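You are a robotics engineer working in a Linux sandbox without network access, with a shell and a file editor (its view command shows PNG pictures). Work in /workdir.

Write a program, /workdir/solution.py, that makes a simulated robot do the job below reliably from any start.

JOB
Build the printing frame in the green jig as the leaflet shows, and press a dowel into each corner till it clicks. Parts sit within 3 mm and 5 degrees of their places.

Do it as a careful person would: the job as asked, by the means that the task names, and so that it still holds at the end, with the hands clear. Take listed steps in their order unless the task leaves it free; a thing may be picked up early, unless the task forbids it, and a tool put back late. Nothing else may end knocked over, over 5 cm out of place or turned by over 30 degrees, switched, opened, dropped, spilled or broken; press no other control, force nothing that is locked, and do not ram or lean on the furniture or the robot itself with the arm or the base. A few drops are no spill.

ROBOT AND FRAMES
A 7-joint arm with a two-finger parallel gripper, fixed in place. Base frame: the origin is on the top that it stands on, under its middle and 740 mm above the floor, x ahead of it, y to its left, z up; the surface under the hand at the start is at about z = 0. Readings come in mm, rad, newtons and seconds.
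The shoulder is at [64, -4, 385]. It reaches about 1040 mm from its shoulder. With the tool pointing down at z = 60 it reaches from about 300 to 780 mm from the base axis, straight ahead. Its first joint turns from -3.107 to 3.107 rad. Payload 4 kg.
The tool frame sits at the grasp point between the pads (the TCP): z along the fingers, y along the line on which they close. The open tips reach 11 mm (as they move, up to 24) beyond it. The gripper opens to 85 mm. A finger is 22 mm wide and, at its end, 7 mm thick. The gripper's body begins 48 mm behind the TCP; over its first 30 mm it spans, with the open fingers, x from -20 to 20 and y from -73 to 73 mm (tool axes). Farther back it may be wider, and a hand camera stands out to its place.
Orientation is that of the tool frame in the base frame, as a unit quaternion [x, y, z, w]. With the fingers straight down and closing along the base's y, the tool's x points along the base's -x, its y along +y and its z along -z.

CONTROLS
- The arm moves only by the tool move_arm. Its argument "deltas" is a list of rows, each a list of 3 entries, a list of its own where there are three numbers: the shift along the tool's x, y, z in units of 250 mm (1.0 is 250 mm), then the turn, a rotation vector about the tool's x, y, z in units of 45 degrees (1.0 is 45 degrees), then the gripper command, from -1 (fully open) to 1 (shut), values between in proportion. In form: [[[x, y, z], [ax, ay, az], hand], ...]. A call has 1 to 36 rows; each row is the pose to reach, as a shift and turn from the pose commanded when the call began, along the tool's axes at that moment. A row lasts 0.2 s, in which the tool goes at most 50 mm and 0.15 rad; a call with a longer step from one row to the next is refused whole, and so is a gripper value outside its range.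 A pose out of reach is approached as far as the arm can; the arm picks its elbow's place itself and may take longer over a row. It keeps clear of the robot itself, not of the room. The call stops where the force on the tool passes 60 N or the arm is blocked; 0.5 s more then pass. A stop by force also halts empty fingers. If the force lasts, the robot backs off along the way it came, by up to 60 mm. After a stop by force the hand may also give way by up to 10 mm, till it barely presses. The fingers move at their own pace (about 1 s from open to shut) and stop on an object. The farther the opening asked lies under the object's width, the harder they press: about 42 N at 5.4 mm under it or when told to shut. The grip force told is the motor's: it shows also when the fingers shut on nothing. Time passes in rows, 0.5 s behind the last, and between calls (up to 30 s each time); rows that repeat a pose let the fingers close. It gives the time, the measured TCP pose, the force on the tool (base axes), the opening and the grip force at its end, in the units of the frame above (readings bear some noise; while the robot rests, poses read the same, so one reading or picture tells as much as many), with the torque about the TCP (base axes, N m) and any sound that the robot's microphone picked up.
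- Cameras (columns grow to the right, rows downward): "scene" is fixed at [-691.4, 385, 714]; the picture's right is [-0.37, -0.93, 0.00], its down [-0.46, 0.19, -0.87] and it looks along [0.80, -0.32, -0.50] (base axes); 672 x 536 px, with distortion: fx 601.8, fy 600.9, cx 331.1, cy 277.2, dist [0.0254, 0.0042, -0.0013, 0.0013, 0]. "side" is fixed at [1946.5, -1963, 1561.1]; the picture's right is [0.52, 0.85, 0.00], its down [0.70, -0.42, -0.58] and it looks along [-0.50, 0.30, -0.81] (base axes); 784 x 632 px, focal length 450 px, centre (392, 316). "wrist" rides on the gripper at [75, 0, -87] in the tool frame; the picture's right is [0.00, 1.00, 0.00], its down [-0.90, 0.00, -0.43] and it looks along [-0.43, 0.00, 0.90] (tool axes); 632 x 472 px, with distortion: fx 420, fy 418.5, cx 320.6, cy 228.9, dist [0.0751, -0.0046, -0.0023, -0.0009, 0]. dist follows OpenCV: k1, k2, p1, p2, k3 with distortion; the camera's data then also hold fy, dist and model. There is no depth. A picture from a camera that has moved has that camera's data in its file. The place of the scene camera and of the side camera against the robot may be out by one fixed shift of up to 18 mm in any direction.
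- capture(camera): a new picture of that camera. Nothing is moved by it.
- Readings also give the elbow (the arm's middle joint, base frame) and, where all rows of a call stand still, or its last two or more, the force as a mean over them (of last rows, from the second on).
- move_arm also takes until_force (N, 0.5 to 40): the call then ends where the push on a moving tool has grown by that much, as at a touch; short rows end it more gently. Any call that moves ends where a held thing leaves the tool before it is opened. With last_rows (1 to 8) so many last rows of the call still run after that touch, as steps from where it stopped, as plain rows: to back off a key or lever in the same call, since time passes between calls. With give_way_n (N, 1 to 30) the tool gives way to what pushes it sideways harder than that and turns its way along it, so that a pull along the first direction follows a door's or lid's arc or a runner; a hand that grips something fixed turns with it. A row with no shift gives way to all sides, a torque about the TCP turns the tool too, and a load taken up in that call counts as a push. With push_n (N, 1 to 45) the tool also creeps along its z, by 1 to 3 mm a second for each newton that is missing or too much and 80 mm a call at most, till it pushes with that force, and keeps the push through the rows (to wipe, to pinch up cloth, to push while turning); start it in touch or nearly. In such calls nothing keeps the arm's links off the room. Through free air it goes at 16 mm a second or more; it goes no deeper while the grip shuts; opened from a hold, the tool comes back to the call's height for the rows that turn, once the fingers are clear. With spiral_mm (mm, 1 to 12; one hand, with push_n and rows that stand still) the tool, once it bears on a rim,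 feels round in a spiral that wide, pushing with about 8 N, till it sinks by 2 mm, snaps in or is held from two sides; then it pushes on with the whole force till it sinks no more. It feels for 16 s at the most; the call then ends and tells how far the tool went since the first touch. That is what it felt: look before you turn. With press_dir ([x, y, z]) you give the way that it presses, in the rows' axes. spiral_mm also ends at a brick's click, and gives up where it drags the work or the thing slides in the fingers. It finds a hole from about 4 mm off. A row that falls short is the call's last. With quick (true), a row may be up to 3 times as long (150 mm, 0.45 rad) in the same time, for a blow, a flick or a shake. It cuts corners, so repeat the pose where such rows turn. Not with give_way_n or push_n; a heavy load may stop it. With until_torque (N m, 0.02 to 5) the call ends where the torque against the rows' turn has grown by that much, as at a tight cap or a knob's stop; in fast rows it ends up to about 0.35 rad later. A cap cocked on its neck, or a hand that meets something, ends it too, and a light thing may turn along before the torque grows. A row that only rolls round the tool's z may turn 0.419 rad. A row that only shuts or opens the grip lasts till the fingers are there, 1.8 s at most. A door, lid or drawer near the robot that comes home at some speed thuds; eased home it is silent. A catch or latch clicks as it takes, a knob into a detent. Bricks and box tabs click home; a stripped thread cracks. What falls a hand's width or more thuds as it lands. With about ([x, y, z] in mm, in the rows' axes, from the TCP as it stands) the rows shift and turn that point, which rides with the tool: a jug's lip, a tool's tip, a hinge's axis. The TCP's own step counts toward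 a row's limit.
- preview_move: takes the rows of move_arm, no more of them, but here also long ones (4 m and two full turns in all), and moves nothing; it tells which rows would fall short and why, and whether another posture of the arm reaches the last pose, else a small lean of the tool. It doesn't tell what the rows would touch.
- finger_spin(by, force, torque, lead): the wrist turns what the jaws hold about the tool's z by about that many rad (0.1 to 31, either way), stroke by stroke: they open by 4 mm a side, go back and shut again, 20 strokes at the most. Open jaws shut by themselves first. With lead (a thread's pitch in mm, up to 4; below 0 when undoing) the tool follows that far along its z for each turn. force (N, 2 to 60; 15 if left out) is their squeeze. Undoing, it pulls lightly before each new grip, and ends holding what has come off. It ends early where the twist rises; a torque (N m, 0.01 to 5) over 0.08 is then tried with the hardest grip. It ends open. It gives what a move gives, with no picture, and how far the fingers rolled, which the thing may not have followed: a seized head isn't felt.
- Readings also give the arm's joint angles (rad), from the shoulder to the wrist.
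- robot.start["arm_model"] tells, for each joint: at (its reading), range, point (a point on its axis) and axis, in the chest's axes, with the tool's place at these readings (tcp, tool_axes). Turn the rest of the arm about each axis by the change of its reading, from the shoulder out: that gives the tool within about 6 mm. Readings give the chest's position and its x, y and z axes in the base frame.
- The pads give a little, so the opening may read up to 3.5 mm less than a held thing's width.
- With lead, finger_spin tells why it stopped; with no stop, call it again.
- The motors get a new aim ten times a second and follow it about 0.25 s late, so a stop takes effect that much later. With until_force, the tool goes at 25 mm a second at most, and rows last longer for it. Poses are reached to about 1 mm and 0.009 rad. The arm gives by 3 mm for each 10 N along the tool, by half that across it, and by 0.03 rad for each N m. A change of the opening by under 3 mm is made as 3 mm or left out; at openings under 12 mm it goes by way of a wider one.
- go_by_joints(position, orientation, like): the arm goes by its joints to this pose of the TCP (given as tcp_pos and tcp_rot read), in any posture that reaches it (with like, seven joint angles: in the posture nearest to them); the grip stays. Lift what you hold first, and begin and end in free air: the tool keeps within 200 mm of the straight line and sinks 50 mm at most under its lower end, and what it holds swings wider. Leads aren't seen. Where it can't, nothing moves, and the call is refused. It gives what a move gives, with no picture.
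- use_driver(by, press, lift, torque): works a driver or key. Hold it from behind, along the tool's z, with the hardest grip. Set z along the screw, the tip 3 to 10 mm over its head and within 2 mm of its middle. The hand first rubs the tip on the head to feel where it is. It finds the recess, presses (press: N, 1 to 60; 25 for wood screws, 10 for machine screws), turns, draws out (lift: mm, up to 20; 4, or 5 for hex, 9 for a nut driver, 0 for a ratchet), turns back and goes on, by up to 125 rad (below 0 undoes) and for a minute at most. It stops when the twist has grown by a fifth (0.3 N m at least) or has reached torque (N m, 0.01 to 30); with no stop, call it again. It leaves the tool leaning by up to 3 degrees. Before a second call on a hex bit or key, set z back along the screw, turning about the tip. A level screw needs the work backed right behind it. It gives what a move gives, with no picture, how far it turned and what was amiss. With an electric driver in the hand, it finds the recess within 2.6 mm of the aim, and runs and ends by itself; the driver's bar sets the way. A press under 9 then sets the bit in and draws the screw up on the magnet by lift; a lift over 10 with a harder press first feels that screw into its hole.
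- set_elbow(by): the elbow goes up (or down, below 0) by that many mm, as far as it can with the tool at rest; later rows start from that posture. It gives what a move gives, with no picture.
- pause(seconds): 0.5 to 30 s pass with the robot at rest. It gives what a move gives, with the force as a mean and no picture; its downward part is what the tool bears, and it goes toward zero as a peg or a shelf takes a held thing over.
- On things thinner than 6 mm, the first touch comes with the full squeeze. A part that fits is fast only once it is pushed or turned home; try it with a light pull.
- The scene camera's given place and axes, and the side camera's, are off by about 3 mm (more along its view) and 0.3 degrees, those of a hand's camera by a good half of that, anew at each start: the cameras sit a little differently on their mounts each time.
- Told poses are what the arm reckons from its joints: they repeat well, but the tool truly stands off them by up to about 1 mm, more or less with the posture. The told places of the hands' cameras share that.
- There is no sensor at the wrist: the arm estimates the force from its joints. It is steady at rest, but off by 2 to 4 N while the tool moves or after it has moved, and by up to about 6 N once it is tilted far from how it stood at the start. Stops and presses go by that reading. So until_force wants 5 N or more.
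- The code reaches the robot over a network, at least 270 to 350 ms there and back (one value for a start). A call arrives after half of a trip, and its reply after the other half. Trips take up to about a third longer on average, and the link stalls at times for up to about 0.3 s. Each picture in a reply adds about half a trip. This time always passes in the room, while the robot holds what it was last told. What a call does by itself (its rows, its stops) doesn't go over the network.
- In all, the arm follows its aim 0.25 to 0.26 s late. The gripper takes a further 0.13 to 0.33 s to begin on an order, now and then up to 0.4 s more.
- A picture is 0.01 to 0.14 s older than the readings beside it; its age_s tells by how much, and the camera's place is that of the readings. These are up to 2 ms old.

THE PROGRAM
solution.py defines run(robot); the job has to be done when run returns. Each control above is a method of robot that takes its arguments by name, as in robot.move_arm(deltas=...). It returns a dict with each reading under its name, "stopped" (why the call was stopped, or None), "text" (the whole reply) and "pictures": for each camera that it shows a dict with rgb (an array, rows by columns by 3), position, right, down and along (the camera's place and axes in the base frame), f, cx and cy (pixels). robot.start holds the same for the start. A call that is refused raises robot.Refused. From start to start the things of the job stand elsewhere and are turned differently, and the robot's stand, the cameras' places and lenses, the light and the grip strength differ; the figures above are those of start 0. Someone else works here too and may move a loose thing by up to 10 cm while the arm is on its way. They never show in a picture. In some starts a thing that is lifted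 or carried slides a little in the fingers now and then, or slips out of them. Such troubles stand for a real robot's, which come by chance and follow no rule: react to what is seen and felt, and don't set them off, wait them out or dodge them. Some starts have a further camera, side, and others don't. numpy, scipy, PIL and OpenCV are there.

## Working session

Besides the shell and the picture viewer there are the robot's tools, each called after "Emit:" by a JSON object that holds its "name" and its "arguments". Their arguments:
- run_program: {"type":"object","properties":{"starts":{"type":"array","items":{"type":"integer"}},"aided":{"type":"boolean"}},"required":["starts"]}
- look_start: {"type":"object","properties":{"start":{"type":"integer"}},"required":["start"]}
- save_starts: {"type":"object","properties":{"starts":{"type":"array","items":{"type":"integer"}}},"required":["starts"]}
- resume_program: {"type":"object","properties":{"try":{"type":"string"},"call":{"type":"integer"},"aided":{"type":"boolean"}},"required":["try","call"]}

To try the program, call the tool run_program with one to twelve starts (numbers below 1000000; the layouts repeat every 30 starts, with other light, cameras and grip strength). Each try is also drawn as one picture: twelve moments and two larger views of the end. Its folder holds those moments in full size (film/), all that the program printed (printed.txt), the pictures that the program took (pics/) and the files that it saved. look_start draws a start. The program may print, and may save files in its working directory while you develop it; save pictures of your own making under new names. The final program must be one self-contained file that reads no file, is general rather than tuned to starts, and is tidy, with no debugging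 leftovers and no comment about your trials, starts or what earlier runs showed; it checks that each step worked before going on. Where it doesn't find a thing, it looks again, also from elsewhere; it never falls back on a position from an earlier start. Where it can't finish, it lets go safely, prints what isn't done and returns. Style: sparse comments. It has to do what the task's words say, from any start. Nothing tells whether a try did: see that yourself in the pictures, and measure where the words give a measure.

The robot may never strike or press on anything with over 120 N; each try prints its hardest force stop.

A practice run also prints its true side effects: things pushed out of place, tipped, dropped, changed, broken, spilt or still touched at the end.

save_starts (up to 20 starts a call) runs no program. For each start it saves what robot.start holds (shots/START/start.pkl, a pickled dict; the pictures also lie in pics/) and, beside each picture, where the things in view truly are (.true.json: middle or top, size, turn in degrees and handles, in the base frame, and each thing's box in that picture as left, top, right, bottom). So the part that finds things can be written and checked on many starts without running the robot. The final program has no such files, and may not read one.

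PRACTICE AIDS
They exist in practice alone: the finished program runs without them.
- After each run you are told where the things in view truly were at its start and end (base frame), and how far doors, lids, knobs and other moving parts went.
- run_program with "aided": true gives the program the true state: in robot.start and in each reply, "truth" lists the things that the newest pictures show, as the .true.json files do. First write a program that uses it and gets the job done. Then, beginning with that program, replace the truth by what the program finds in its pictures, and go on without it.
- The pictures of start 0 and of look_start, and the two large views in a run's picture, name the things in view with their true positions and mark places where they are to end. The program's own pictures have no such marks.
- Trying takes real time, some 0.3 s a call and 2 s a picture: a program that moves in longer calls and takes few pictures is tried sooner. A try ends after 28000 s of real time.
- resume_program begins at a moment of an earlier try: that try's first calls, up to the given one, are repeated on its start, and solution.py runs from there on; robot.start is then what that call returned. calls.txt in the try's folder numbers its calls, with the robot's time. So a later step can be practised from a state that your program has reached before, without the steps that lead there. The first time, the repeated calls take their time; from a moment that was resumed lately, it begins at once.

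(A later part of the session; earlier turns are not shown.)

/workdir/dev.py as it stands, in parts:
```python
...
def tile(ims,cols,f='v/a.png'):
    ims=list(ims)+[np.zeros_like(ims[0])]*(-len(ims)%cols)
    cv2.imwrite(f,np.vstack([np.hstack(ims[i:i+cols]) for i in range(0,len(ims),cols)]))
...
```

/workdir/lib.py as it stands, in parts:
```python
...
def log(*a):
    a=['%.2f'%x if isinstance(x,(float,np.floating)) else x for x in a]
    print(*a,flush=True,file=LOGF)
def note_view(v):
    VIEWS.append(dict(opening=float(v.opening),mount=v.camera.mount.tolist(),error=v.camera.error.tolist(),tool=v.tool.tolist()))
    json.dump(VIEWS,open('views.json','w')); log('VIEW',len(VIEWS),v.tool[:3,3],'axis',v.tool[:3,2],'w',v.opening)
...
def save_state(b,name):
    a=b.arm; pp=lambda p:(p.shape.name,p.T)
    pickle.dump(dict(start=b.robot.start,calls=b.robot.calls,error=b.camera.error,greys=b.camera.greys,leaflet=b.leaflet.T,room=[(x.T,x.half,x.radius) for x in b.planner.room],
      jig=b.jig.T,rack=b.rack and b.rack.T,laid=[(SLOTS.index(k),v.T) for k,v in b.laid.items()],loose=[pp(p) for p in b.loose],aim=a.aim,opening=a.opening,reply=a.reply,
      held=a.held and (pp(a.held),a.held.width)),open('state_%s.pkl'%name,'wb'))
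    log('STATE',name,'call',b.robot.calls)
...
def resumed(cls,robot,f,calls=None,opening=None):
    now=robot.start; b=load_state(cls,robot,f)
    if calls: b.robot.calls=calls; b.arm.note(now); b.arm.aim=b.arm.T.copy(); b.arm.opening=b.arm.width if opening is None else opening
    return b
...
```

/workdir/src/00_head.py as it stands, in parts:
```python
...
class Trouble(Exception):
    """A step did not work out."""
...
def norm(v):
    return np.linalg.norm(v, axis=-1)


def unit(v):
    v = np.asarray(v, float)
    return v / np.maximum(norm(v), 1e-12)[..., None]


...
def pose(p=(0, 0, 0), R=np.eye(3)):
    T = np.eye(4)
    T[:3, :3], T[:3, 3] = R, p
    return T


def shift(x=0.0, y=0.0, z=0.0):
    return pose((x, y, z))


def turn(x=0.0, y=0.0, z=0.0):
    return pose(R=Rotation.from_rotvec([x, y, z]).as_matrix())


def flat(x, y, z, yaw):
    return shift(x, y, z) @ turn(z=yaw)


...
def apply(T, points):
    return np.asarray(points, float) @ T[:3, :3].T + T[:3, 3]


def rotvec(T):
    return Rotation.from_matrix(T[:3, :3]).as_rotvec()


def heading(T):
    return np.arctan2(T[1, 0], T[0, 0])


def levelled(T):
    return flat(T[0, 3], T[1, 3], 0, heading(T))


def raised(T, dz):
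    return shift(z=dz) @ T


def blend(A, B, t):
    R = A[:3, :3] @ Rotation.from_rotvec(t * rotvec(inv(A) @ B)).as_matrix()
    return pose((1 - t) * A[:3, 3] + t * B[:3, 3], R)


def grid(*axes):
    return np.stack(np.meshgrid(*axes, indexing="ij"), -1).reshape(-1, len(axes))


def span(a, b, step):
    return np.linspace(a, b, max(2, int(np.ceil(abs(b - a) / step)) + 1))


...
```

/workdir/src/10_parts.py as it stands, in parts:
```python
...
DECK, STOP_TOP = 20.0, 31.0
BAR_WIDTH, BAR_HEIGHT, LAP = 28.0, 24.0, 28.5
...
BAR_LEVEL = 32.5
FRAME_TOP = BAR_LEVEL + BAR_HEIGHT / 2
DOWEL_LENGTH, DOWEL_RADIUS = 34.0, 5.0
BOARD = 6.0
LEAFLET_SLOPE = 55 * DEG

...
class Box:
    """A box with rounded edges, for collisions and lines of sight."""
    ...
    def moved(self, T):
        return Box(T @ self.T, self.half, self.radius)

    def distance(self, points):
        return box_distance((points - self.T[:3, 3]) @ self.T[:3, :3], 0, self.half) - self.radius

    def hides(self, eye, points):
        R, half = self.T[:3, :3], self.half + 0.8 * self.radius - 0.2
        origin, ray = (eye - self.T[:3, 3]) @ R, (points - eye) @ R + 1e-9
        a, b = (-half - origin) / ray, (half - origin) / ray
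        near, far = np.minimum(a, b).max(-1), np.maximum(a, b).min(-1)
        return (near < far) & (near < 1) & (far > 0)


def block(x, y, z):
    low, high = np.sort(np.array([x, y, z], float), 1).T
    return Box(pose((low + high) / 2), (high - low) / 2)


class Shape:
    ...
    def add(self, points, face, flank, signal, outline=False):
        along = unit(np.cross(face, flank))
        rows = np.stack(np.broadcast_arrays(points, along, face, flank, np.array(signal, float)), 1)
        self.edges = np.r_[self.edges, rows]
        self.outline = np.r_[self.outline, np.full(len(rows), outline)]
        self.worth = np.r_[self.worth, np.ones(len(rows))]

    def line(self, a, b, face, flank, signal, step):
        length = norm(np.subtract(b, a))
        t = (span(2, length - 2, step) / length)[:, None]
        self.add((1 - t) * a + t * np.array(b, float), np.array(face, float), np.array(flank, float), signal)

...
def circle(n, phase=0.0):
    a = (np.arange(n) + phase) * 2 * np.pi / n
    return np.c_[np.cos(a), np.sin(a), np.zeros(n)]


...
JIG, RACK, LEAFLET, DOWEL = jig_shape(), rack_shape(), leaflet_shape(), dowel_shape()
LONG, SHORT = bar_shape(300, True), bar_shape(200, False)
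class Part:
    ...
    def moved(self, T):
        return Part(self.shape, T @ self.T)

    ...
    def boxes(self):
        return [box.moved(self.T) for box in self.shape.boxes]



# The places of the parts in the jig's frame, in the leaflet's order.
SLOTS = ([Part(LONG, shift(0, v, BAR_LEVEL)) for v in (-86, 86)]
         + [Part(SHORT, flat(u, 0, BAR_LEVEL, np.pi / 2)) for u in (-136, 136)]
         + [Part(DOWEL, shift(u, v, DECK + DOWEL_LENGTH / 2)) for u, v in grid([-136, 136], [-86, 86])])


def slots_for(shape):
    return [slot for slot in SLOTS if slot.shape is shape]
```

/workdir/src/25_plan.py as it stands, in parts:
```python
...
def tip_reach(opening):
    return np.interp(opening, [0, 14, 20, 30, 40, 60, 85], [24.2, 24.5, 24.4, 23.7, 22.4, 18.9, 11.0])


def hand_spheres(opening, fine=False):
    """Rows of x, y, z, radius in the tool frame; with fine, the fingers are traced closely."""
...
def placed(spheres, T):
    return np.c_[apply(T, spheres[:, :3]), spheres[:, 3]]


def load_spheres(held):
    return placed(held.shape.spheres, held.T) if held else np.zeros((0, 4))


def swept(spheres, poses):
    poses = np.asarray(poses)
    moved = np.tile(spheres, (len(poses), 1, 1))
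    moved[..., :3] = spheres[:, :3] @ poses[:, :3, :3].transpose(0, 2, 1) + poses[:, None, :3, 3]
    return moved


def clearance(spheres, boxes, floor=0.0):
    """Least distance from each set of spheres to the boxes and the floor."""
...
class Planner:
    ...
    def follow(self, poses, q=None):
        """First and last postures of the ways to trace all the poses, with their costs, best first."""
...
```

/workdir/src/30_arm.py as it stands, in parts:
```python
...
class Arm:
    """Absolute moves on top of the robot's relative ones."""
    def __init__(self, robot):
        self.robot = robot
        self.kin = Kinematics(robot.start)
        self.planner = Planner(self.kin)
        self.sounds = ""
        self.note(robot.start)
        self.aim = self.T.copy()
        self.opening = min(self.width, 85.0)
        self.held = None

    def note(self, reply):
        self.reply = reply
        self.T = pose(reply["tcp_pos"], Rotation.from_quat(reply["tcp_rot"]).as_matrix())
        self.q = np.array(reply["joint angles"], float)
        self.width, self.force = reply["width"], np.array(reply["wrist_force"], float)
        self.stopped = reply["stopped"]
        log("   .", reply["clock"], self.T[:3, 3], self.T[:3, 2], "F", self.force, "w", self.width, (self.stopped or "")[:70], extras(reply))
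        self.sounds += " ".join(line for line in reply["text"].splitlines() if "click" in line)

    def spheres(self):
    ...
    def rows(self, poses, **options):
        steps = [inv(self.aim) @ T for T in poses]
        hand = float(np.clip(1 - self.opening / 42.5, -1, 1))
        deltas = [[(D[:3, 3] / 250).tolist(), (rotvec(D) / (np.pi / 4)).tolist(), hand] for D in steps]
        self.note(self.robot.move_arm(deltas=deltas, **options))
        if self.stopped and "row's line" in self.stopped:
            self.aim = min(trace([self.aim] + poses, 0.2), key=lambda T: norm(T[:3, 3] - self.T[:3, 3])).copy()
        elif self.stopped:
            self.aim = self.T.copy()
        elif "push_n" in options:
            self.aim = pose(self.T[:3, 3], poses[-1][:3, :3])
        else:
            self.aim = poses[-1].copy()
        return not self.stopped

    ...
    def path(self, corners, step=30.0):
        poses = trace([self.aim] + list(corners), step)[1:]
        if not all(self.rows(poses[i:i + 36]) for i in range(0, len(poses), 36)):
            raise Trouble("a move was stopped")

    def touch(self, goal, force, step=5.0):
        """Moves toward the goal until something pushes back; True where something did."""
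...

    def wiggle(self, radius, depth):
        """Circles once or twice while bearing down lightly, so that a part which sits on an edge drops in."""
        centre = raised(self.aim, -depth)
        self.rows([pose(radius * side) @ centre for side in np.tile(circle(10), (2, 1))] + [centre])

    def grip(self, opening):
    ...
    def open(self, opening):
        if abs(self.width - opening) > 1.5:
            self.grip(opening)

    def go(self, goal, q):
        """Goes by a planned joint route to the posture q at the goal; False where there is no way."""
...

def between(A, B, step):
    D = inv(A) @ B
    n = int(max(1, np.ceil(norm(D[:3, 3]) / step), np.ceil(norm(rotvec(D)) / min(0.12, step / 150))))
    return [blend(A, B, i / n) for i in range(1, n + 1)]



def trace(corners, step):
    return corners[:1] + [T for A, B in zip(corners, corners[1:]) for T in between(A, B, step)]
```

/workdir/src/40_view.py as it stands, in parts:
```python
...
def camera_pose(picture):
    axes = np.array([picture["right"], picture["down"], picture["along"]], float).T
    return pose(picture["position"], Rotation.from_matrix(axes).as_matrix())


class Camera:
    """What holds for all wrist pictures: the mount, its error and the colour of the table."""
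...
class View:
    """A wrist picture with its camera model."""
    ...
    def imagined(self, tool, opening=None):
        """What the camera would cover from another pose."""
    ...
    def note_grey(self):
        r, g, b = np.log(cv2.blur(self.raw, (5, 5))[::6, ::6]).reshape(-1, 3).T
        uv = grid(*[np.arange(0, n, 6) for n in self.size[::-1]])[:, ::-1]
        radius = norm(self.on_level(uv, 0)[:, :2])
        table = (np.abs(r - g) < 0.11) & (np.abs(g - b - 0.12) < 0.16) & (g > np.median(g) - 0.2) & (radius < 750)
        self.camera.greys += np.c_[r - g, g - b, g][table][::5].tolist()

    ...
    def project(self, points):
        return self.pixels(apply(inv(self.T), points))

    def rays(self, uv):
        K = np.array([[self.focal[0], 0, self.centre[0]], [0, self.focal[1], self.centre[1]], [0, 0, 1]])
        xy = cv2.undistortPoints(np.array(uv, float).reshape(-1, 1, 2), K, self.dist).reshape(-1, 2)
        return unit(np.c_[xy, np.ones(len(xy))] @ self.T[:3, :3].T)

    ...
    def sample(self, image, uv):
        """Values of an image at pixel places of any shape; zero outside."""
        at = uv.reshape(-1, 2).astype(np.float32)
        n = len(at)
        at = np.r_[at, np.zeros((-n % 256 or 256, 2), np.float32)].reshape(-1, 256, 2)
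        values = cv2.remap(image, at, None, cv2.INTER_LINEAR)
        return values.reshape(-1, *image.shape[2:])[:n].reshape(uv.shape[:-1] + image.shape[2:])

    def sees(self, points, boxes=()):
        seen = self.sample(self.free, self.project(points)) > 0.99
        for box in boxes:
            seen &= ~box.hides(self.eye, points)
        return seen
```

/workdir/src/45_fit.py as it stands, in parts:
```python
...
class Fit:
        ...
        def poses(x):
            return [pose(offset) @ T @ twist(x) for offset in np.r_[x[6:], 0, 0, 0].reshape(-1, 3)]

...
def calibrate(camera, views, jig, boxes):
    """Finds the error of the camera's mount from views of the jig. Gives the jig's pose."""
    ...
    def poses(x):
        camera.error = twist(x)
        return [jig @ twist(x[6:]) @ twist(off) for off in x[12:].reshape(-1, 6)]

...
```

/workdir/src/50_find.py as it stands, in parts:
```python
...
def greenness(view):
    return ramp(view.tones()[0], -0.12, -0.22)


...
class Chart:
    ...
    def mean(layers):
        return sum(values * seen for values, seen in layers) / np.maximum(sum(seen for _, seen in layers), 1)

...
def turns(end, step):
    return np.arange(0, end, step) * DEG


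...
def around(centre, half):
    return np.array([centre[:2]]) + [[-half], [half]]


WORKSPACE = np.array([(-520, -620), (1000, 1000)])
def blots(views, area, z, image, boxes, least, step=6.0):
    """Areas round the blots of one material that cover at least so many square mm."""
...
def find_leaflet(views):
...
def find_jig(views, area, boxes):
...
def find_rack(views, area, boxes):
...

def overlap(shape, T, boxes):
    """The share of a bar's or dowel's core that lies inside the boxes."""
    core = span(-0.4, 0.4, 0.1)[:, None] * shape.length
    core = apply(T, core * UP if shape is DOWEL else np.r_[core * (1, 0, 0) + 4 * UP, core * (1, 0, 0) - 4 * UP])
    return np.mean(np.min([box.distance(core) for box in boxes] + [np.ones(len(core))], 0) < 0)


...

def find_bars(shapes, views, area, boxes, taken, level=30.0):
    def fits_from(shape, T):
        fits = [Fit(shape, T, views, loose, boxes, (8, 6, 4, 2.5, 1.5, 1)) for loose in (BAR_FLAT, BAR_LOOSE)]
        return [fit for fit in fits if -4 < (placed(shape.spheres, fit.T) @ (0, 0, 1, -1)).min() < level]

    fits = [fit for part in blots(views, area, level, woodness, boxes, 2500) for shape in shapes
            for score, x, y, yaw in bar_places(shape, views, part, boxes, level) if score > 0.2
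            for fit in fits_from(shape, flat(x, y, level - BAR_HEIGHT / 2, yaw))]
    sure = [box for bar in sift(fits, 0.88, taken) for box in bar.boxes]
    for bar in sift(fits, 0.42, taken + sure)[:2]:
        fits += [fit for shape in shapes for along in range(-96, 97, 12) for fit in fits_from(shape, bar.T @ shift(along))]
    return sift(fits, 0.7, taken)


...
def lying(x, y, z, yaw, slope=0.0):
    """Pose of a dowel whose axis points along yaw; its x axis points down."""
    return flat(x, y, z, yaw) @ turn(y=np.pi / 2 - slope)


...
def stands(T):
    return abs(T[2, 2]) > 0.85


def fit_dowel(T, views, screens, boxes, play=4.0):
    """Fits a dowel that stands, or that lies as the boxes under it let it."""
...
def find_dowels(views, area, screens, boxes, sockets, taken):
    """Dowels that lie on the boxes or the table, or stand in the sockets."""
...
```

```bash
cd /workdir && cp -r src src_014 && python3 - <<'E'
import re
def sub(f,a,b,n=1):
    s=open(f).read(); assert a in s,(f,a); open(f,'w').write(s.replace(a,b,n))
# parts
sub('src/10_parts.py','DOWEL_LENGTH, DOWEL_RADIUS = 34.0, 5.0\n','DOWEL_LENGTH, DOWEL_RADIUS = 34.0, 5.0\nDOWEL_TOP = 57.0\n')
sub('src/10_parts.py','shift(u, v, DECK + DOWEL_LENGTH / 2)','shift(u, v, DOWEL_TOP - DOWEL_LENGTH / 2)')
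sub('src/10_parts.py','''        return [box.moved(self.T) for box in self.shape.boxes]



''','''        return [box.moved(self.T) for box in self.shape.boxes]

    @property
    def core(self):
        """Points along the middle of a bar or dowel."""
        along = span(-0.4, 0.4, 0.1)[:, None] * self.shape.length
        if self.shape is DOWEL:
            return apply(self.T, along * UP)
        return apply(self.T, np.r_[along * (1, 0, 0) + 4 * UP, along * (1, 0, 0) - 4 * UP])


''')
# arm
sub('src/30_arm.py','''        self.sounds = ""
        self.note(robot.start)
        self.aim = self.T.copy()
        self.opening = min(self.width, 85.0)
        self.held = None
''','''        self.held, self.clicked = None, False
        self.note(robot.start)
        self.opening = min(self.width, 85.0)
        self.aim = self.T.copy()
''')
sub('src/30_arm.py','''        self.sounds += " ".join(line for line in reply["text"].splitlines() if "click" in line)
''','''        self.clicked |= any(sound in str(reply.get("heard")) for sound in ("snap", "click"))
        if self.stopped:
            self.aim = self.T.copy()
        if self.held and "left the tool" in (self.stopped or ""):
            raise Trouble("the " + self.held.shape.name + " slipped out of the fingers")
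''')
sub('src/30_arm.py','''        steps = [inv(self.aim) @ T for T in poses]
''','''        start = self.aim
        steps = [inv(start) @ T for T in poses]
''')
sub('src/30_arm.py','''            self.aim = min(trace([self.aim] + poses, 0.2), key=lambda T: norm(T[:3, 3] - self.T[:3, 3])).copy()
        elif self.stopped:
            self.aim = self.T.copy()
        elif "push_n" in options:
            self.aim = pose(self.T[:3, 3], poses[-1][:3, :3])
        else:
            self.aim = poses[-1].copy()
''','''            self.aim = min(trace([start] + poses, 0.2), key=lambda T: norm(T[:3, 3] - self.T[:3, 3])).copy()
        elif "push_n" in options:
            self.aim = pose(self.T[:3, 3], poses[-1][:3, :3])
        elif not self.stopped:
            self.aim = poses[-1].copy()
''')
sub('src/30_arm.py','''    def wiggle(self, radius, depth):
        """Circles once or twice while bearing down lightly, so that a part which sits on an edge drops in."""
        centre = raised(self.aim, -depth)
        self.rows([pose(radius * side) @ centre for side in np.tile(circle(10), (2, 1))] + [centre])
''','''    def wiggle(self, radius, depth):
        """Circles ever wider while bearing down lightly, so that a part which sits on an edge drops in."""
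        centre, radii = raised(self.aim, -depth), np.minimum(np.linspace(0.4, 1.2, 24), 1) * radius
        self.rows([pose(side) @ centre for side in radii[:, None] * np.tile(circle(8), (3, 1))] + [centre])
''')
sub('src/30_arm.py','''def between(A, B, step):
    D = inv(A) @ B
    n = int(max(1, np.ceil(norm(D[:3, 3]) / step), np.ceil(norm(rotvec(D)) / min(0.12, step / 150))))
    return [blend(A, B, i / n) for i in range(1, n + 1)]


''','''def between(A, B, step):
    D = inv(A) @ B
    n = int(max(1, np.ceil(norm(D[:3, 3]) / step), np.ceil(norm(rotvec(D)) / min(0.12, step / 150))))
    return [blend(A, B, i / n) for i in range(1, n + 1)]

''')
# find
s=open('src/50_find.py').read()
i=s.index('def overlap('); j=s.index('def find_bars(')
s=s[:i]+'''def overlap(part, boxes):
    """The share of a part's core that lies inside the boxes."""
    core = part.core
    return np.mean(np.min([box.distance(core) for box in boxes] + [np.ones(len(core))], 0) < 0)


def in_line(a, b, eye):
    """Whether one of two parts would hide most of the other."""
    return any(np.any([box.hides(eye, p.core) for box in q.boxes], 0).mean() > 0.6 for p, q in ((a, b), (b, a)))


def sift(fits, least, taken):
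    """The good fits as parts, best first, without those that clash with a better one or with the boxes taken."""
    parts, taken = [], list(taken)
    for fit in sorted(fits, key=lambda fit: -fit.share):
        part = Part(fit.shape, fit.T, fit.views)
        log("  sift", fit.shape.length, fit.T[:3, 3], fit.share, fit.count, overlap(part, taken))
        if fit.share > least and overlap(part, taken) < 0.35:
            if not any(in_line(part, other, fit.views[-1].eye) for other in parts):
                parts.append(part)
                taken += part.boxes
    return parts


'''+s[j:]
open('src/50_find.py','w').write(s)
E
cat > src/60_look.py <<'E'


# ---------------------------------------------------------------- looking round

def ring_of_boxes(inner, height):
    return [Box(flat(60, 0, 0, a) @ shift(inner + 200), (200, 100 + 0.7 * inner, height)) for a in turns(360, 30)]


class Bench:
    """The arm, its camera and what is known of the things on the table."""

    def __init__(self, robot):
        self.robot, self.arm = robot, Arm(robot)
        self.planner = self.arm.planner
        picture = robot.start["pictures"]["wrist"]
        self.camera = Camera(inv(self.arm.T) @ camera_pose(picture))
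        self.view = View(picture, self.camera, self.arm.width)
        self.leaflet = self.jig = self.rack = None
        self.loose, self.laid = [], {}

    def boxes(self, but=()):
        """The boxes of all the low things."""
        parts = [self.jig, self.rack] + self.loose + [self.in_jig(slot) for slot in self.laid if slot not in but]
        return [box for part in parts if part and part not in but for box in part.boxes]

    def screens(self):
        return STAND + (self.leaflet.boxes if self.leaflet else [])

    def in_jig(self, slot):
        return self.laid.get(slot, slot).moved(self.jig.T)

    def carried(self, view):
        return self.arm.held.moved(view.tool).boxes if self.arm.held else []

    def snap(self):
        self.view = View(self.robot.capture(camera="wrist")["pictures"]["wrist"], self.camera, self.arm.width)
        note_view(self.view)
        return self.view

    def travel(self, options):
        """Goes to the cheapest of the options (cost, pose, posture) that there is a way to; gives its index."""
        self.planner.things = self.boxes()
        costs = [cost + 0.4 * np.abs(q - self.arm.q).max() + 0.08 * np.abs(q - self.arm.q).sum()
                 for cost, _, q in options]
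        for k in np.argsort(costs)[:5]:
            if self.arm.go(*options[k][1:]):
                return k
        raise Trouble("there is no way for the arm")

    def look(self, points, distance, unlike=(), apart=25 * DEG, like=()):
        """Takes a picture of the points from about that far, and from a side unlike that of other views."""
        points = np.atleast_2d(points)
        centre = (points.min(0) + points.max(0)) / 2
        if not self.arm.held:
            self.arm.open(85)
        view, choices = self.view.imagined(np.eye(4), self.arm.width), []
        sight = view.rays([(view.centre[0], 0.34 * view.size[1])])[0]
        ahead = np.arctan2(-sight[0], sight[2])
        for yaw, pitch, roll, far in grid(turns(360, 22.5), np.array([-30, -15, 0, 15, 30]) * DEG,
                                          np.array([-25, 0, 25]) * DEG, [1, 1.25]):
            T = turn(z=yaw) @ DOWNWARD @ turn(x=roll) @ turn(y=ahead + pitch)
            ray = T[:3, :3] @ sight
            T[:3, 3] = centre - far * distance * ray - T[:3, :3] @ view.eye
            cost = 10 * (1 + ray[2]) + 2 * (far - 1)
            cost += sum(10 * max(0, apart - np.arccos(min(1, ray @ unit(centre - other.eye)))) for other in unlike)
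            cost += sum(1 + T[:2, 0] @ other.tool[:2, 0] for other in like)
            choices.append((cost + 12 * (1 - view.imagined(T).sees(points, self.screens()).mean()), T))
        self.planner.things, options = self.boxes(), []
        for cost, T in sorted(choices, key=lambda choice: choice[0]):
            if len(options) > 20 and cost > min(option[0] for option in options) + 1:
                break
            postures, _, strains = self.planner.follow([T])
            if len(postures):
                clear = self.planner.gap(postures, self.arm.spheres()) > 22
                options += [(cost + strain, T, q) for q, strain in zip(postures[clear], strains[clear])]
        self.travel(options)
        return self.snap()

    def sweep(self, azimuths, radius=470):
        return [self.look((60 + radius * np.cos(a), radius * np.sin(a), 0) + grid([-60, 60], [-60, 60], [0]), 620)
                for a in np.array(azimuths) * DEG]

    def survey(self):
        """Finds the leaflet and the jig, and calibrates the camera on the jig. Gives the wide views."""
        self.arm.line(raised(self.arm.aim, max(0, 400 - self.arm.aim[2, 3])))
        self.planner.room = ring_of_boxes(300, 262) + ring_of_boxes(700, 2000)
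        views, jig, leaflet = [self.view], None, None
        for azimuths in ((130, 85, 45, 5, -35), (-60, -15, 25, 65, 105, 155)):
            views += self.sweep(azimuths)
            for view in views:
                view.note_grey()
            leaflet = find_leaflet(views)
            self.leaflet = Part(LEAFLET, leaflet.T) if leaflet and leaflet.share > 0.25 else None
            jig = find_jig(views, WORKSPACE, self.screens())
            if self.leaflet and jig and jig.share > 0.5:
                break
        if not self.leaflet or not jig or jig.share <= 0.5:
            raise Trouble("the jig or the leaflet is not to be seen")
        wall = Box(flat(*self.leaflet.at[:2], 0, heading(self.leaflet.T)) @ shift(y=600), (1200, 490, 2000))
        self.planner.room = self.leaflet.boxes + [wall]
        self.jig = Part(JIG, levelled(jig.T))
        close = []
        for _ in range(3):
            close.append(self.look(self.jig_corners(), 360, like=close[-1:], unlike=close, apart=18 * DEG))
        self.jig.T = levelled(calibrate(self.camera, views + close, self.jig.T, self.screens()))
        return views

    def jig_corners(self):
        return apply(self.jig.T, grid([-165, 0, 165], [-115, 0, 115], [DECK]))

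    def wooden_areas(self, views):
        areas = blots(views, WORKSPACE, 15, woodness, self.screens() + self.frame_boxes() + self.jig.boxes, 2500)
        return [area for area in areas if self.within_reach(area.mean(0))]

    def frame_boxes(self):
        return [box for slot in self.laid for box in self.in_jig(slot).boxes]

    def take_stock(self, views):
        """Finds the rack, and looks closely at whatever the views show of wood."""
        rack = find_rack(views, WORKSPACE, self.screens() + self.jig.boxes)
        self.rack = Part(RACK, levelled(rack.T)) if rack and rack.share > 0.5 else None
        for area in self.wooden_areas(views):
            self.scan(area)

    def within_reach(self, xy):
        point = np.r_[xy, 30, 0][None]
        return 130 < norm(xy - self.arm.kin.shoulder[:2]) < 900 and clearance(point, self.planner.room) > 0

    def scan(self, area, unlike=()):
        """Looks at an area from above and notes the loose parts in it."""
        view = self.look(grid(*np.linspace(*area, 4).T, [15]), np.clip(0.65 * norm(area[1] - area[0]), 270, 400), unlike)
        self.take_note(view, area + [[-100], [100]])

    def take_note(self, view, area):
        screens = self.screens() + self.carried(view)
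        self.loose = [part for part in self.loose
                      if view.sees(part.core, screens).mean() < 0.5 or (np.clip(part.at[:2], *area) != part.at[:2]).any()]
        self.check_rack(view, area)
        taken = self.frame_boxes() + [box for part in self.loose for box in part.boxes]
        rack = [block((-14, 14), (-95, 95), (0, 40)).moved(self.rack.T)] if self.rack else []
        for level in (30.0, FRAME_TOP + 6)[:1 + (norm(area.mean(0) - self.jig.at[:2]) < 250)]:
            bars = find_bars(self.wanted(LONG, SHORT), [view], area, screens, taken + rack, level)
            self.loose += bars
            taken += [box for bar in bars for box in bar.boxes]
        sockets = [self.rack.T @ shift(0, y, 23) for y in (-75, -25, 25, 75)] if self.rack else []
        self.loose += find_dowels([view], area, screens, self.boxes(), sockets, taken)
        for part in self.loose:
            log("loose", part.shape.name, part.at, np.degrees(Rotation.from_matrix(part.T[:3, :3]).as_euler("ZYX")))

    def wanted(self, *shapes):
        return [shape for shape in shapes if any(slot not in self.laid for slot in slots_for(shape))]

    def check_rack(self, view, area):
        if self.rack and not view.sees(apply(self.rack.T, [(0, -60, 18), (0, 60, 18)])).all():
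            return
        boxes = self.screens() + self.jig.boxes + self.frame_boxes() + self.carried(view)
        fit = self.rack and Fit(RACK, self.rack.T, [view], (3, 3, 0.5, 0.05, 0.05, 1), boxes)
        if not fit or fit.share < 0.45:
            fit = find_rack([view], area, boxes)
        log("rack fit", fit and (fit.share, fit.T[:3, 3]))
        if fit and fit.share > 0.45:
            self.rack = Part(RACK, levelled(fit.T))

    def refit_jig(self, view, loose=(3, 3, 0.4, 0.05, 0.05, 1), hidden=()):
        boxes = self.screens() + self.boxes(but=[self.jig]) + self.carried(view) + list(hidden)
        return Fit(JIG, self.jig.T, [view], loose, boxes)

    def inspect(self, expected=()):
        """Looks at the jig from above and notes where it stands and where the bars lie in it."""
        hidden = [box for slot in expected for box in self.in_jig(slot).boxes]
        view = self.look(self.jig_corners(), 330)
        fit = self.refit_jig(view, hidden=hidden)
        log("inspect jig", fit.share, fit.T[:3, 3], heading(fit.T) / DEG)
        if fit.share < 0.55:
            views = [self.look(self.jig_corners(), 560, unlike=[view]), view]
            fit = find_jig(views, around(self.jig.at, 420), self.screens())
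            if not fit or fit.share < 0.4:
                raise Trouble("the jig is not to be seen")
            twin = np.cos(heading(fit.T) - heading(self.jig.T)) < 0
            self.jig.T = levelled(fit.T) @ turn(z=np.pi * twin)
            view = self.look(self.jig_corners(), 330)
            fit = self.refit_jig(view, hidden=hidden)
        self.jig.T = levelled(fit.T)
        for slot in SLOTS[:4]:
            if slot in self.laid or slot in expected:
                self.check_bar(slot, view, hidden if slot in self.laid else [])
        return view

    def check_bar(self, slot, view, hidden):
        """Notes a bar as laid where the view shows it seated, and as gone where the jig shows through."""
        bar, boxes = self.in_jig(slot), self.screens() + self.boxes(but=[slot]) + self.carried(view) + hidden
        fit = Fit(slot.shape, bar.T, [view], (1.5, 1.5, 0.5, 0.3, 0.1, 0.6), boxes, (4, 2.5, 1.5, 1))
        off = misfit(slot.shape, self.jig.T @ slot.T, fit.T)
        log("check", slot.shape.name, fit.share, off, (inv(self.jig.T) @ fit.T)[:3, 3])
        if fit.share > 0.7 and off.max() < 2.6:
            T = inv(self.jig.T) @ fit.T
            self.laid[slot] = Part(slot.shape, raised(levelled(T), BAR_LEVEL))
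        elif view.sample(greenness(view), view.project(bar.core)).mean() > 0.4:
            self.laid.pop(slot, None)


def misfit(shape, A, B):
    """How far the ends of a bar at B lie from those at A: along, across and above it."""
    ends = np.array([(-0.5, 0, 0), (0.5, 0, 0)]) * shape.length
    D = inv(A) @ B
    return np.abs(apply(D @ turn(z=np.pi * (D[0, 0] < 0)), ends) - ends).max(0)
E
cat > src/70_hands.py <<'E'


# ---------------------------------------------------------------- taking and carrying

class Held(Part):
    """A part in the tool's frame, with its width between the fingers."""

    def __init__(self, shape, tool, width):
        super().__init__(shape, inv(tool))
        self.width = width
        self.release = width + 11


class Grip:
    """A way to take a part: the tool's pose in the part's frame, and how the part then sits in the tool."""

    def __init__(self, cost, tool, opening, held):
        self.cost, self.tool, self.opening, self.held = cost, tool, opening, held


class Leg:
    """A way from free air to a working pose and out again, with the postures that trace it."""

    def __init__(self, way_in, way_out, first, last, cost):
        self.way_in, self.way_out, self.T = way_in, way_out, way_out[0]
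        self.first, self.last, self.cost = first, last, cost


def fingertips(pitch, width, roll=0.0):
    """Pose of a tool that points down, with the lowest corners of its pads at the origin's height."""
    return shift(z=11 * abs(np.sin(pitch))) @ turn(x=roll) @ DOWNWARD @ turn(y=pitch) @ shift(z=-tip_reach(width))


def least_gap(spheres, corners, boxes, step=12.0, floor=0.0):
    return clearance(swept(spheres, trace(list(corners), step)), boxes, floor).min()


def hover_height(held):
    """How far above its place a part is clear of what it goes between."""
    return 28.0 if held and held.shape is SHORT else 17.0


class Hands(Bench):
    """Takes parts up and brings them to their places."""

    def way_up(self, T, hand, held, boxes, high):
        """Corners of a clear way from T into free air; it slides out low from under whatever overhangs."""
        fixed, up = self.planner.fixed(), unit(UP - T[:3, 1] * T[2, 1])
        spheres, lean = np.r_[hand, load_spheres(held)], np.r_[hand, load_spheres(held) - (0, 0, 0, 3)]
        low = pose(hover_height(held) * up) @ T
        if least_gap(lean, [T, low], fixed, floor=-np.inf) < 4:
            return None
        for reach in (0, 30, 60, 100, 150):
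            ways = [[T, low, pose(reach * side + 32 * up) @ T, pose(reach * side + high * up) @ T]
                    for side in circle(12 if reach else 1)]
            ways = [way for way in ways if least_gap(spheres, way[-1:], fixed) > 18]
            gaps = [min(least_gap(lean, way[1:3], fixed) - 4, least_gap(spheres, way[2:], fixed) - 6,
                        least_gap(spheres, way[1:], boxes) + 10 * (reach == 0) - 2) for way in ways]
            if max(gaps, default=0) > 0:
                return ways[np.argmax(gaps)]
        return None

    def leg(self, T, coming, leaving, boxes, high=80):
        """A leg to the tool pose T; coming and leaving are the opening and the part held on either way."""
        ways, crowding = [], 0.0
        up = unit(UP - T[:3, 1] * T[2, 1])
        hands = [hand_spheres(opening, fine=True) for opening, _ in (coming, leaving)]
        for hand in hands:
            if least_gap(hand, [pose(1.8 * up) @ T, pose(40 * up) @ T], boxes, 4) < 1.2:
                return None
            crowding = max(crowding, 5 - least_gap(hand, [pose(5 * up) @ T, pose(20 * up) @ T], boxes, 5))
        if not len(self.arm.kin.postures(T)):
            return None
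        for hand, (_, held) in zip(hands, (coming, leaving)):
            ways.append(self.way_up(T, hand, held, boxes, high))
            if ways[-1] is None:
                return None
        way_in, way_out = ways[0][::-1], ways[1]
        first, last, cost = self.planner.follow(trace(way_in + way_out[1:], 45))
        return Leg(way_in, way_out, first, last, cost + 0.5 * crowding) if len(first) else None

    def legs_for(self, held, goals, but=()):
        """Legs that put the held part at one of the goals."""
        boxes = self.boxes(but)
        legs = [self.leg(goal @ inv(held.T), (held.width, held), (held.release, None), boxes) for goal in goals]
        return [leg for leg in legs if leg]

    def choose(self, part, grips, goals):
        """The cheapest grip that takes the part and can also put it at a goal, as (cost, grip, leg); or None."""
        boxes, best, known = self.boxes(but=[part]), None, {}
        for grip in sorted(grips, key=lambda grip: grip.cost):
            if best and grip.cost > best[0] - 1.2:
                break
            key = grip.held.T.round(2).tobytes()
            if known.get(key) == []:
                continue
            pick = self.leg(part.T @ grip.tool, (grip.opening, None), (grip.held.width, grip.held), boxes)
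            if not pick:
                continue
            if key not in known:
                known[key] = self.legs_for(grip.held, goals(grip.held), [part])
            if known[key]:
                first, cost = (np.concatenate([getattr(leg, name) for leg in known[key]]) for name in ("first", "cost"))
                pick.cost += (cost + 0.3 * np.abs(pick.last[:, None] - first).max(2)).min(1)
                if not best or grip.cost + pick.cost.min() < best[0]:
                    best = grip.cost + pick.cost.min(), grip, pick
        log("choose", part.at, best and (round(best[0], 1), round(best[1].cost, 1), best[1].held.width, best[1].opening, best[1].held.T[:3, 3], best[2].T[:3, 2], len(known)))
        return best

    def enter(self, legs):
        """Goes to the start of the cheapest leg."""
        options = [(cost, leg.way_in[0], q) for leg in legs for q, cost in zip(leg.first, leg.cost)]
        return [leg for leg in legs for _ in leg.first][self.travel(options)]

    def approach(self, part, choice, choose, refit, opening=0):
        """Goes over a loose part and looks at it again. Gives the grip, and the leg put right by that look."""
        for _ in range(3):
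            _, grip, leg = choice
            self.arm.open(max(grip.opening, opening))
            self.enter([leg])
            views = part.views[-1:] + [self.snap()]
            fit = refit(views)
            log("hover fit", fit.share, fit.last_share, fit.T[:3, 3], fit.T[:3, 3] - part.at, np.degrees(rotvec(fit.T @ inv(part.T))))
            if fit.last_share < 0.55:
                raise Trouble("the " + part.shape.name + " is not where it was")
            change, part.T, part.views = fit.T @ inv(part.T), fit.T, views
            if norm(apply(change, leg.T[:3, 3]) - leg.T[:3, 3]) < 2.5 and norm(rotvec(change)) < 5 * DEG:
                self.arm.open(grip.opening)
                way_in, way_out = ([change @ T for T in way] for way in (leg.way_in, leg.way_out))
                return grip, Leg(way_in, way_out, leg.first, leg.last, leg.cost)
            choice = choose()
            if not choice:
                break
        raise Trouble("no grip reaches the " + part.shape.name)

    def close_on(self, part, grip):
        self.arm.grip(0)
        if not -3.5 < self.arm.width - grip.held.width < 3:
            raise Trouble("the fingers did not close on the " + part.shape.name)
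        self.loose.remove(part)
        self.arm.held = grip.held

    def holds(self):
        return bool(self.arm.held) and -4.5 < self.arm.width - self.arm.held.width < 3

    def check_hold(self):
        if not self.holds():
            raise Trouble("the " + self.arm.held.shape.name + " left the fingers")

    def let_go(self, leg):
        """Opens the fingers and leaves by the leg's way out."""
        held, self.arm.held = self.arm.held, None
        self.arm.grip(held.release)
        start = pose((self.arm.aim[:3, 3] - leg.T[:3, 3]) * (1, 1, 0))
        self.arm.path([raised(self.arm.aim, 14)] + [start @ T for T in leg.way_out[2:]], 15)

    def spare_places(self, shape):
        """Free places along the middle of the jig, where a part can be put down and taken anew."""
        if shape is DOWEL:
            places = [lying(u, 0, DECK + DOWEL_RADIUS, yaw) for u in (0, -50, 50) for yaw in turns(360, 30)]
        else:
            places = [flat(0, 0, BAR_LEVEL, yaw + twin) for yaw in (0, -0.15, 0.15) for twin in (0, np.pi)]
        boxes = self.boxes(but=[self.jig])
        places = [self.jig.T @ T for T in places]
        return [T for T in places if clearance(placed(shape.spheres, T), boxes, -np.inf) > 12]

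    def lay_down(self, places):
        """Lays the held part at one of the places and looks at it there."""
        held = self.arm.held
        legs = self.legs_for(held, places)
        if not legs:
            raise Trouble("there is no place to put the " + held.shape.name + " down")
        leg = self.enter(legs)
        self.check_hold()
        self.arm.path(leg.way_in[1:-1], 15)
        self.arm.touch(raised(leg.T, -4), 6, 3)
        self.let_go(leg)
        self.scan(around((leg.T @ held.T)[:3, 3], 110))
E
cat > src/75_bars.py <<'E'


# ---------------------------------------------------------------- bars

def bar_grips(shape):
    """Grips across the bar. Those toward the camera's end show the hole and the jig's stops in one picture."""
    offsets = {56: 0, 64: 0.3, 45: 0.8, 15: 2.5, -25: 3} if shape is LONG else {28: 0, 42: 0.3, 15: 1, -10: 2.5, -35: 3}
    grips = []
    for offset, depth, pitch, roll, opening, flip in grid(list(offsets), [15, 11], [0, -12, 12, -24, 24, -35, 35],
                                                          [0, -8, 8, -16, 16, -24, 24], [46, 37], [0, np.pi]):
        cost = offsets[offset] + (depth < 15) * 0.6 + abs(pitch) / 25 + abs(roll) / 3.5 + (opening < 40) * 1.2
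        at = shift(offset, 0, BAR_HEIGHT / 2 - depth)
        if roll == 0 or opening > 40:
            held = Held(shape, at @ fingertips(pitch * DEG, BAR_WIDTH), BAR_WIDTH)
            grips.append(Grip(cost, turn(z=flip) @ at @ fingertips(pitch * DEG, BAR_WIDTH, roll * DEG), opening, held))
    return grips


def fit_held_bar(held, view, wood):
    """Fits the bar where it was in the fingers and, if that is poor, also where it may have slid to."""
    def fit(T, reaches):
        return Fit(held.shape, view.tool @ T, [view], (3, 0.7, 1.5, 1, 1.5, 0.7), reaches=reaches, alike=wood)

    fits = [fit(held.T, (1.8, 1.2, 0.8, 0.8))]
    for along, pitch in sorted(grid(np.arange(-18, 19, 6), np.arange(-18, 19, 6)), key=norm):
        if max(f.share for f in fits) > 0.92:
            break
        slid = shift(z=15) @ turn(y=pitch * DEG) @ shift(z=-15) @ held.T @ shift(along)
        fits.append(fit(slid, (4.5, 3, 1.8, 1.2, 0.8)))
    doubts = [0] + [0.05 + 0.008 * misfit(held.shape, view.tool @ held.T, f.T)[0] for f in fits[1:]]
    best = fits[np.argmax([f.share - doubt for f, doubt in zip(fits, doubts)])]
    return best if best is fits[0] else fit(inv(view.tool) @ best.T, (2.5, 1.8, 1.2, 0.8))


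class Bars(Hands):
    """Lays the bars."""

    def bar_goal(self, slot):
        """Where a bar belongs in the jig; a short one also follows the holes of the long ones."""
        if slot.shape is LONG:
            return shift(y=0.25 * np.sign(slot.at[1])) @ slot.T
        holes = [apply(self.laid[bar].T, (np.sign(slot.at[0]) * LONG.hole_at, 0, 0)) for bar in slots_for(LONG)]
        x, y, _ = np.mean(holes, 0)
        return blend(slot.T, flat(x, y, slot.at[2], np.arctan2(*(holes[1] - holes[0])[1::-1])), 0.6)

    def bar_goals(self, slot):
        return [self.jig.T @ self.bar_goal(slot) @ turn(z=twin) for twin in (0, np.pi)]

    def take_bar(self, bar, choice, choose):
        def refit(views):
            return Fit(bar.shape, bar.T, views, (3, 3, 2, 2, 1, 1.5), self.screens() + self.boxes(but=[bar]))

        grip, leg = self.approach(bar, choice, choose, refit)
        self.arm.path(leg.way_in[:2])
        if self.arm.touch(leg.way_in[2], 10) or self.arm.touch(leg.T, 10):
            raise Trouble("the fingers met something beside the " + bar.shape.name)
        self.close_on(bar, grip)
        self.arm.path(leg.way_out[1:], 15)
        self.gauge_bar(self.snap())

    def gauge_bar(self, view):
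        """Measures how the bar sits in the fingers. Gives its pose."""
        self.check_hold()
        held = self.arm.held
        best = fit_held_bar(held, view, self.frame_boxes())
        log("gauge", best.share, best.count, misfit(held.shape, view.tool @ held.T, best.T), (inv(held.T) @ inv(view.tool) @ best.T)[:3, 3],
            np.degrees(rotvec(inv(held.T) @ inv(view.tool) @ best.T)))
        if best.share > 0.55:
            held.T = inv(view.tool) @ best.T
        return view.tool @ held.T

    def sight_bar(self, slot):
        """The held bar and its place, as one picture shows them; no place where the jig is not where it was."""
        view = self.snap()
        bar = self.gauge_bar(view)
        jig = self.refit_jig(view, (1.5, 1.5, 0.6, 0.1, 0.1, 0.15))
        log("jig in hand view", jig.share, jig.count, (inv(self.jig.T) @ jig.T)[:3, 3], np.degrees(rotvec(inv(self.jig.T) @ jig.T)))
        goal = jig.T @ self.bar_goal(slot)
        return bar, goal @ turn(z=np.pi * (goal[:3, 0] @ bar[:3, 0] < 0)) if jig.share > 0.45 else None

    def line_up(self, slot, height):
        """Brings the held bar to that height over its place. Gives the place, or None."""
        for _ in range(2):
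            bar, goal = self.sight_bar(slot)
            if goal is None:
                return None
            off = misfit(slot.shape, raised(goal, height), bar)
            log("line up", off)
            if off[:2].max() < 0.6 and off[2] < 1.5:
                break
            self.arm.path([raised(goal, height) @ inv(bar) @ self.arm.aim], 10)
        return goal

    def tuck_in(self, goal, tool):
        """Lowers one end of a short bar and moves it up to its long bar, so that the other end has room."""
        ways = []
        for end in (-1, 1):
            corner = shift(end * (SHORT.length / 2 - LAP))
            way = [goal @ shift(end * along, 0, height) @ corner @ turn(y=end * slope * DEG) @ inv(corner) @ tool
                   for along, height, slope in ((-2.5, 28, 0), (-2.5, 18, 4.5), (1, 18, 4.5), (1, 17, 0))]
            if len(self.planner.follow(way, self.arm.q)[0]):
                ways.append((min(least_gap(self.arm.spheres(), way, self.planner.fixed()), 15) - norm(way[1] - way[3]).sum() / 100, way))
        if ways and max(gap for gap, _ in ways) > 1:
            self.arm.path(max(ways, key=lambda way: way[0])[1], 3)
            self.arm.touch(goal @ shift(0, 0, 12) @ tool, 7, 3)

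    def seat_bar(self, slot, goal, height):
        """Sets the bar down from that height; False where it does not go down to its place."""
        tool = inv(raised(goal, height)) @ self.arm.aim
        if slot.shape is SHORT:
            self.tuck_in(goal, tool)
        for radius in (0, 1.4, 2.4):
            if radius:
                self.arm.wiggle(radius, 1.5)
            self.arm.touch(raised(goal, -1) @ tool, 7, 3)
            bar, seen = self.sight_bar(slot)
            off = misfit(slot.shape, goal if seen is None else seen, bar)
            log("set down", radius, off)
            if off[2] < 4.5:
                if seen is not None and slot.shape is SHORT and 0.9 < off[1] < 6:
                    self.arm.line(levelled(seen) @ inv(levelled(bar)) @ self.arm.aim, 1.5)
                return True
        return False

    def put_bar(self, slot):
        held = self.arm.held
        for _ in range(4):
            legs = self.legs_for(held, self.bar_goals(slot))
            if not legs:
                raise Trouble("the " + slot.shape.name + " cannot be laid in this grip")
            leg, planned = self.enter(legs), held.T
            self.gauge_bar(self.snap())
            if misfit(slot.shape, planned, held.T).max() > 4:
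                continue
            self.arm.path(leg.way_in[1:-1], 15)
            goal = self.line_up(slot, hover_height(held))
            if goal is not None and self.seat_bar(slot, goal, hover_height(held)):
                self.let_go(leg)
                self.inspect([slot])
                if slot not in self.laid:
                    raise Trouble("the " + slot.shape.name + " does not lie in its place")
                return
            self.arm.path(leg.way_in[-2::-1], 15)
            self.inspect()
        raise Trouble("the " + slot.shape.name + " did not go into its place")
E
cat > src/80_dowels.py <<'E'


# ---------------------------------------------------------------- dowels

DOWEL_WIDTH = 2 * DOWEL_RADIUS
LENGTHWISE = turn(y=-np.pi / 2)
PRESS_LIMIT = 52.0


def setting_grips(dowel):
    """Grips that leave one end free for the hole; in the fingers, the dowel's z points away from that end."""
    grips = []
    if stands(dowel.T):
        for yaw, pitch, opening in grid(turns(360, 22.5), np.array([0, -15, 15, -30, 30, -45, 45]) * DEG, [26, 19]):
            tool = shift(z=3 - 4 * abs(np.sin(pitch))) @ fingertips(pitch, DOWEL_WIDTH)
            grips.append(Grip(abs(pitch) + (opening < 20), turn(z=yaw) @ tool, opening, Held(DOWEL, tool, DOWEL_WIDTH)))
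        return grips
    for pitch, corner, opening, flip in grid(np.array([45, 50, 40, 35]) * DEG, [-9.5, -11.5], [26, 19], [0, np.pi]):
        tool = shift(corner + 11 * np.cos(pitch), 0, -DOWEL_RADIUS) @ fingertips(pitch, DOWEL_WIDTH)
        cost = 6 * abs(pitch - 45 * DEG) + 0.4 * (corner < -10) + (opening < 20)
        held = Held(DOWEL, inv(LENGTHWISE) @ tool, DOWEL_WIDTH)
        grips.append(Grip(cost, LENGTHWISE @ turn(z=flip) @ tool, opening, held))
    return grips


def shifting_grips():
    """Grips that only serve to move a lying dowel: by its sides, or by its ends where it lies against something."""
    grips = []
    for ends, pitch, offset, lift in grid([0, 1], np.array([0, -15, 15, -30, 30]) * DEG, np.arange(-20, 21, 4), [0, 2.5]):
        width = DOWEL_LENGTH if ends else DOWEL_WIDTH
        tool = turn(z=ends * np.pi / 2) @ shift(offset, 0, lift - DOWEL_RADIUS) @ fingertips(pitch, width)
        touched = 2.8 * circle(12)[:, [2, 0, 1]] if ends else span(-15, 15, 1.5)[:, None] * (1, 0, 0) - UP
        x, _, z = apply(inv(tool), touched).T
        cover = np.mean((np.abs(x) < 11) & (z < tip_reach(width)))
        if cover > (0.55 if ends else 0.3):
            cost = 1.5 * abs(pitch) + 0.02 * abs(offset) + 3 * (1 - cover) + 0.3 * lift + 1.2 * ends
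            grips += [Grip(cost + (play < 10), LENGTHWISE @ turn(z=flip) @ tool, width + play,
                           Held(DOWEL, LENGTHWISE @ tool, width)) for play, flip in grid([15, 8], [0, np.pi])]
    return grips


def free_length(held):
    """How far the dowel stands out beyond the pads."""
    corners = grid([-11, 11], [0], [tip_reach(DOWEL_WIDTH)])
    return apply(inv(held.T), corners)[:, 2].min() + DOWEL_LENGTH / 2


def set_depth(held):
    return min(free_length(held) - 1.5, 10.5)


class Dowels(Bars):
    """Sets the dowels and presses them home."""

    def __init__(self, robot):
        super().__init__(robot)
        self.home = set()

    def hole(self, slot, view=None):
        """The middle of a corner's hole at the top of the frame, as last seen or as the view shows it (else None)."""
        bar = next(bar for bar in slots_for(SHORT) if bar.at[0] == slot.at[0])
        T = self.in_jig(bar).T
        if view:
            boxes = self.screens() + self.boxes(but=[bar, slot]) + self.carried(view)
            fit = Fit(SHORT, T, [view], (1.5, 1.5, 0.4, 0.1, 0.1, 0.3), boxes, (4, 2.5, 1.5, 1, 0.8))
            log("sight hole", fit.share, fit.count, (inv(T) @ fit.T)[:3, 3], np.degrees(rotvec(inv(T) @ fit.T)))
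            if fit.share < 0.5:
                return None
            T = fit.T
        holes = apply(T, [(s * SHORT.hole_at, 0, BAR_HEIGHT / 2) for s in (-1, 1)])
        return np.r_[holes[norm(holes - self.in_jig(slot).at).argmin(), :2], FRAME_TOP]

    def hole_goals(self, slot, held):
        centre = self.hole(slot) + (DOWEL_LENGTH / 2 - set_depth(held)) * UP
        return [pose(centre) @ turn(z=yaw) for yaw in turns(360, 22.5)]

    def regrip_places(self):
        """Spare places from which a dowel can well be taken by one end."""
        boxes, rated = self.boxes(), []
        for T in self.spare_places(DOWEL):
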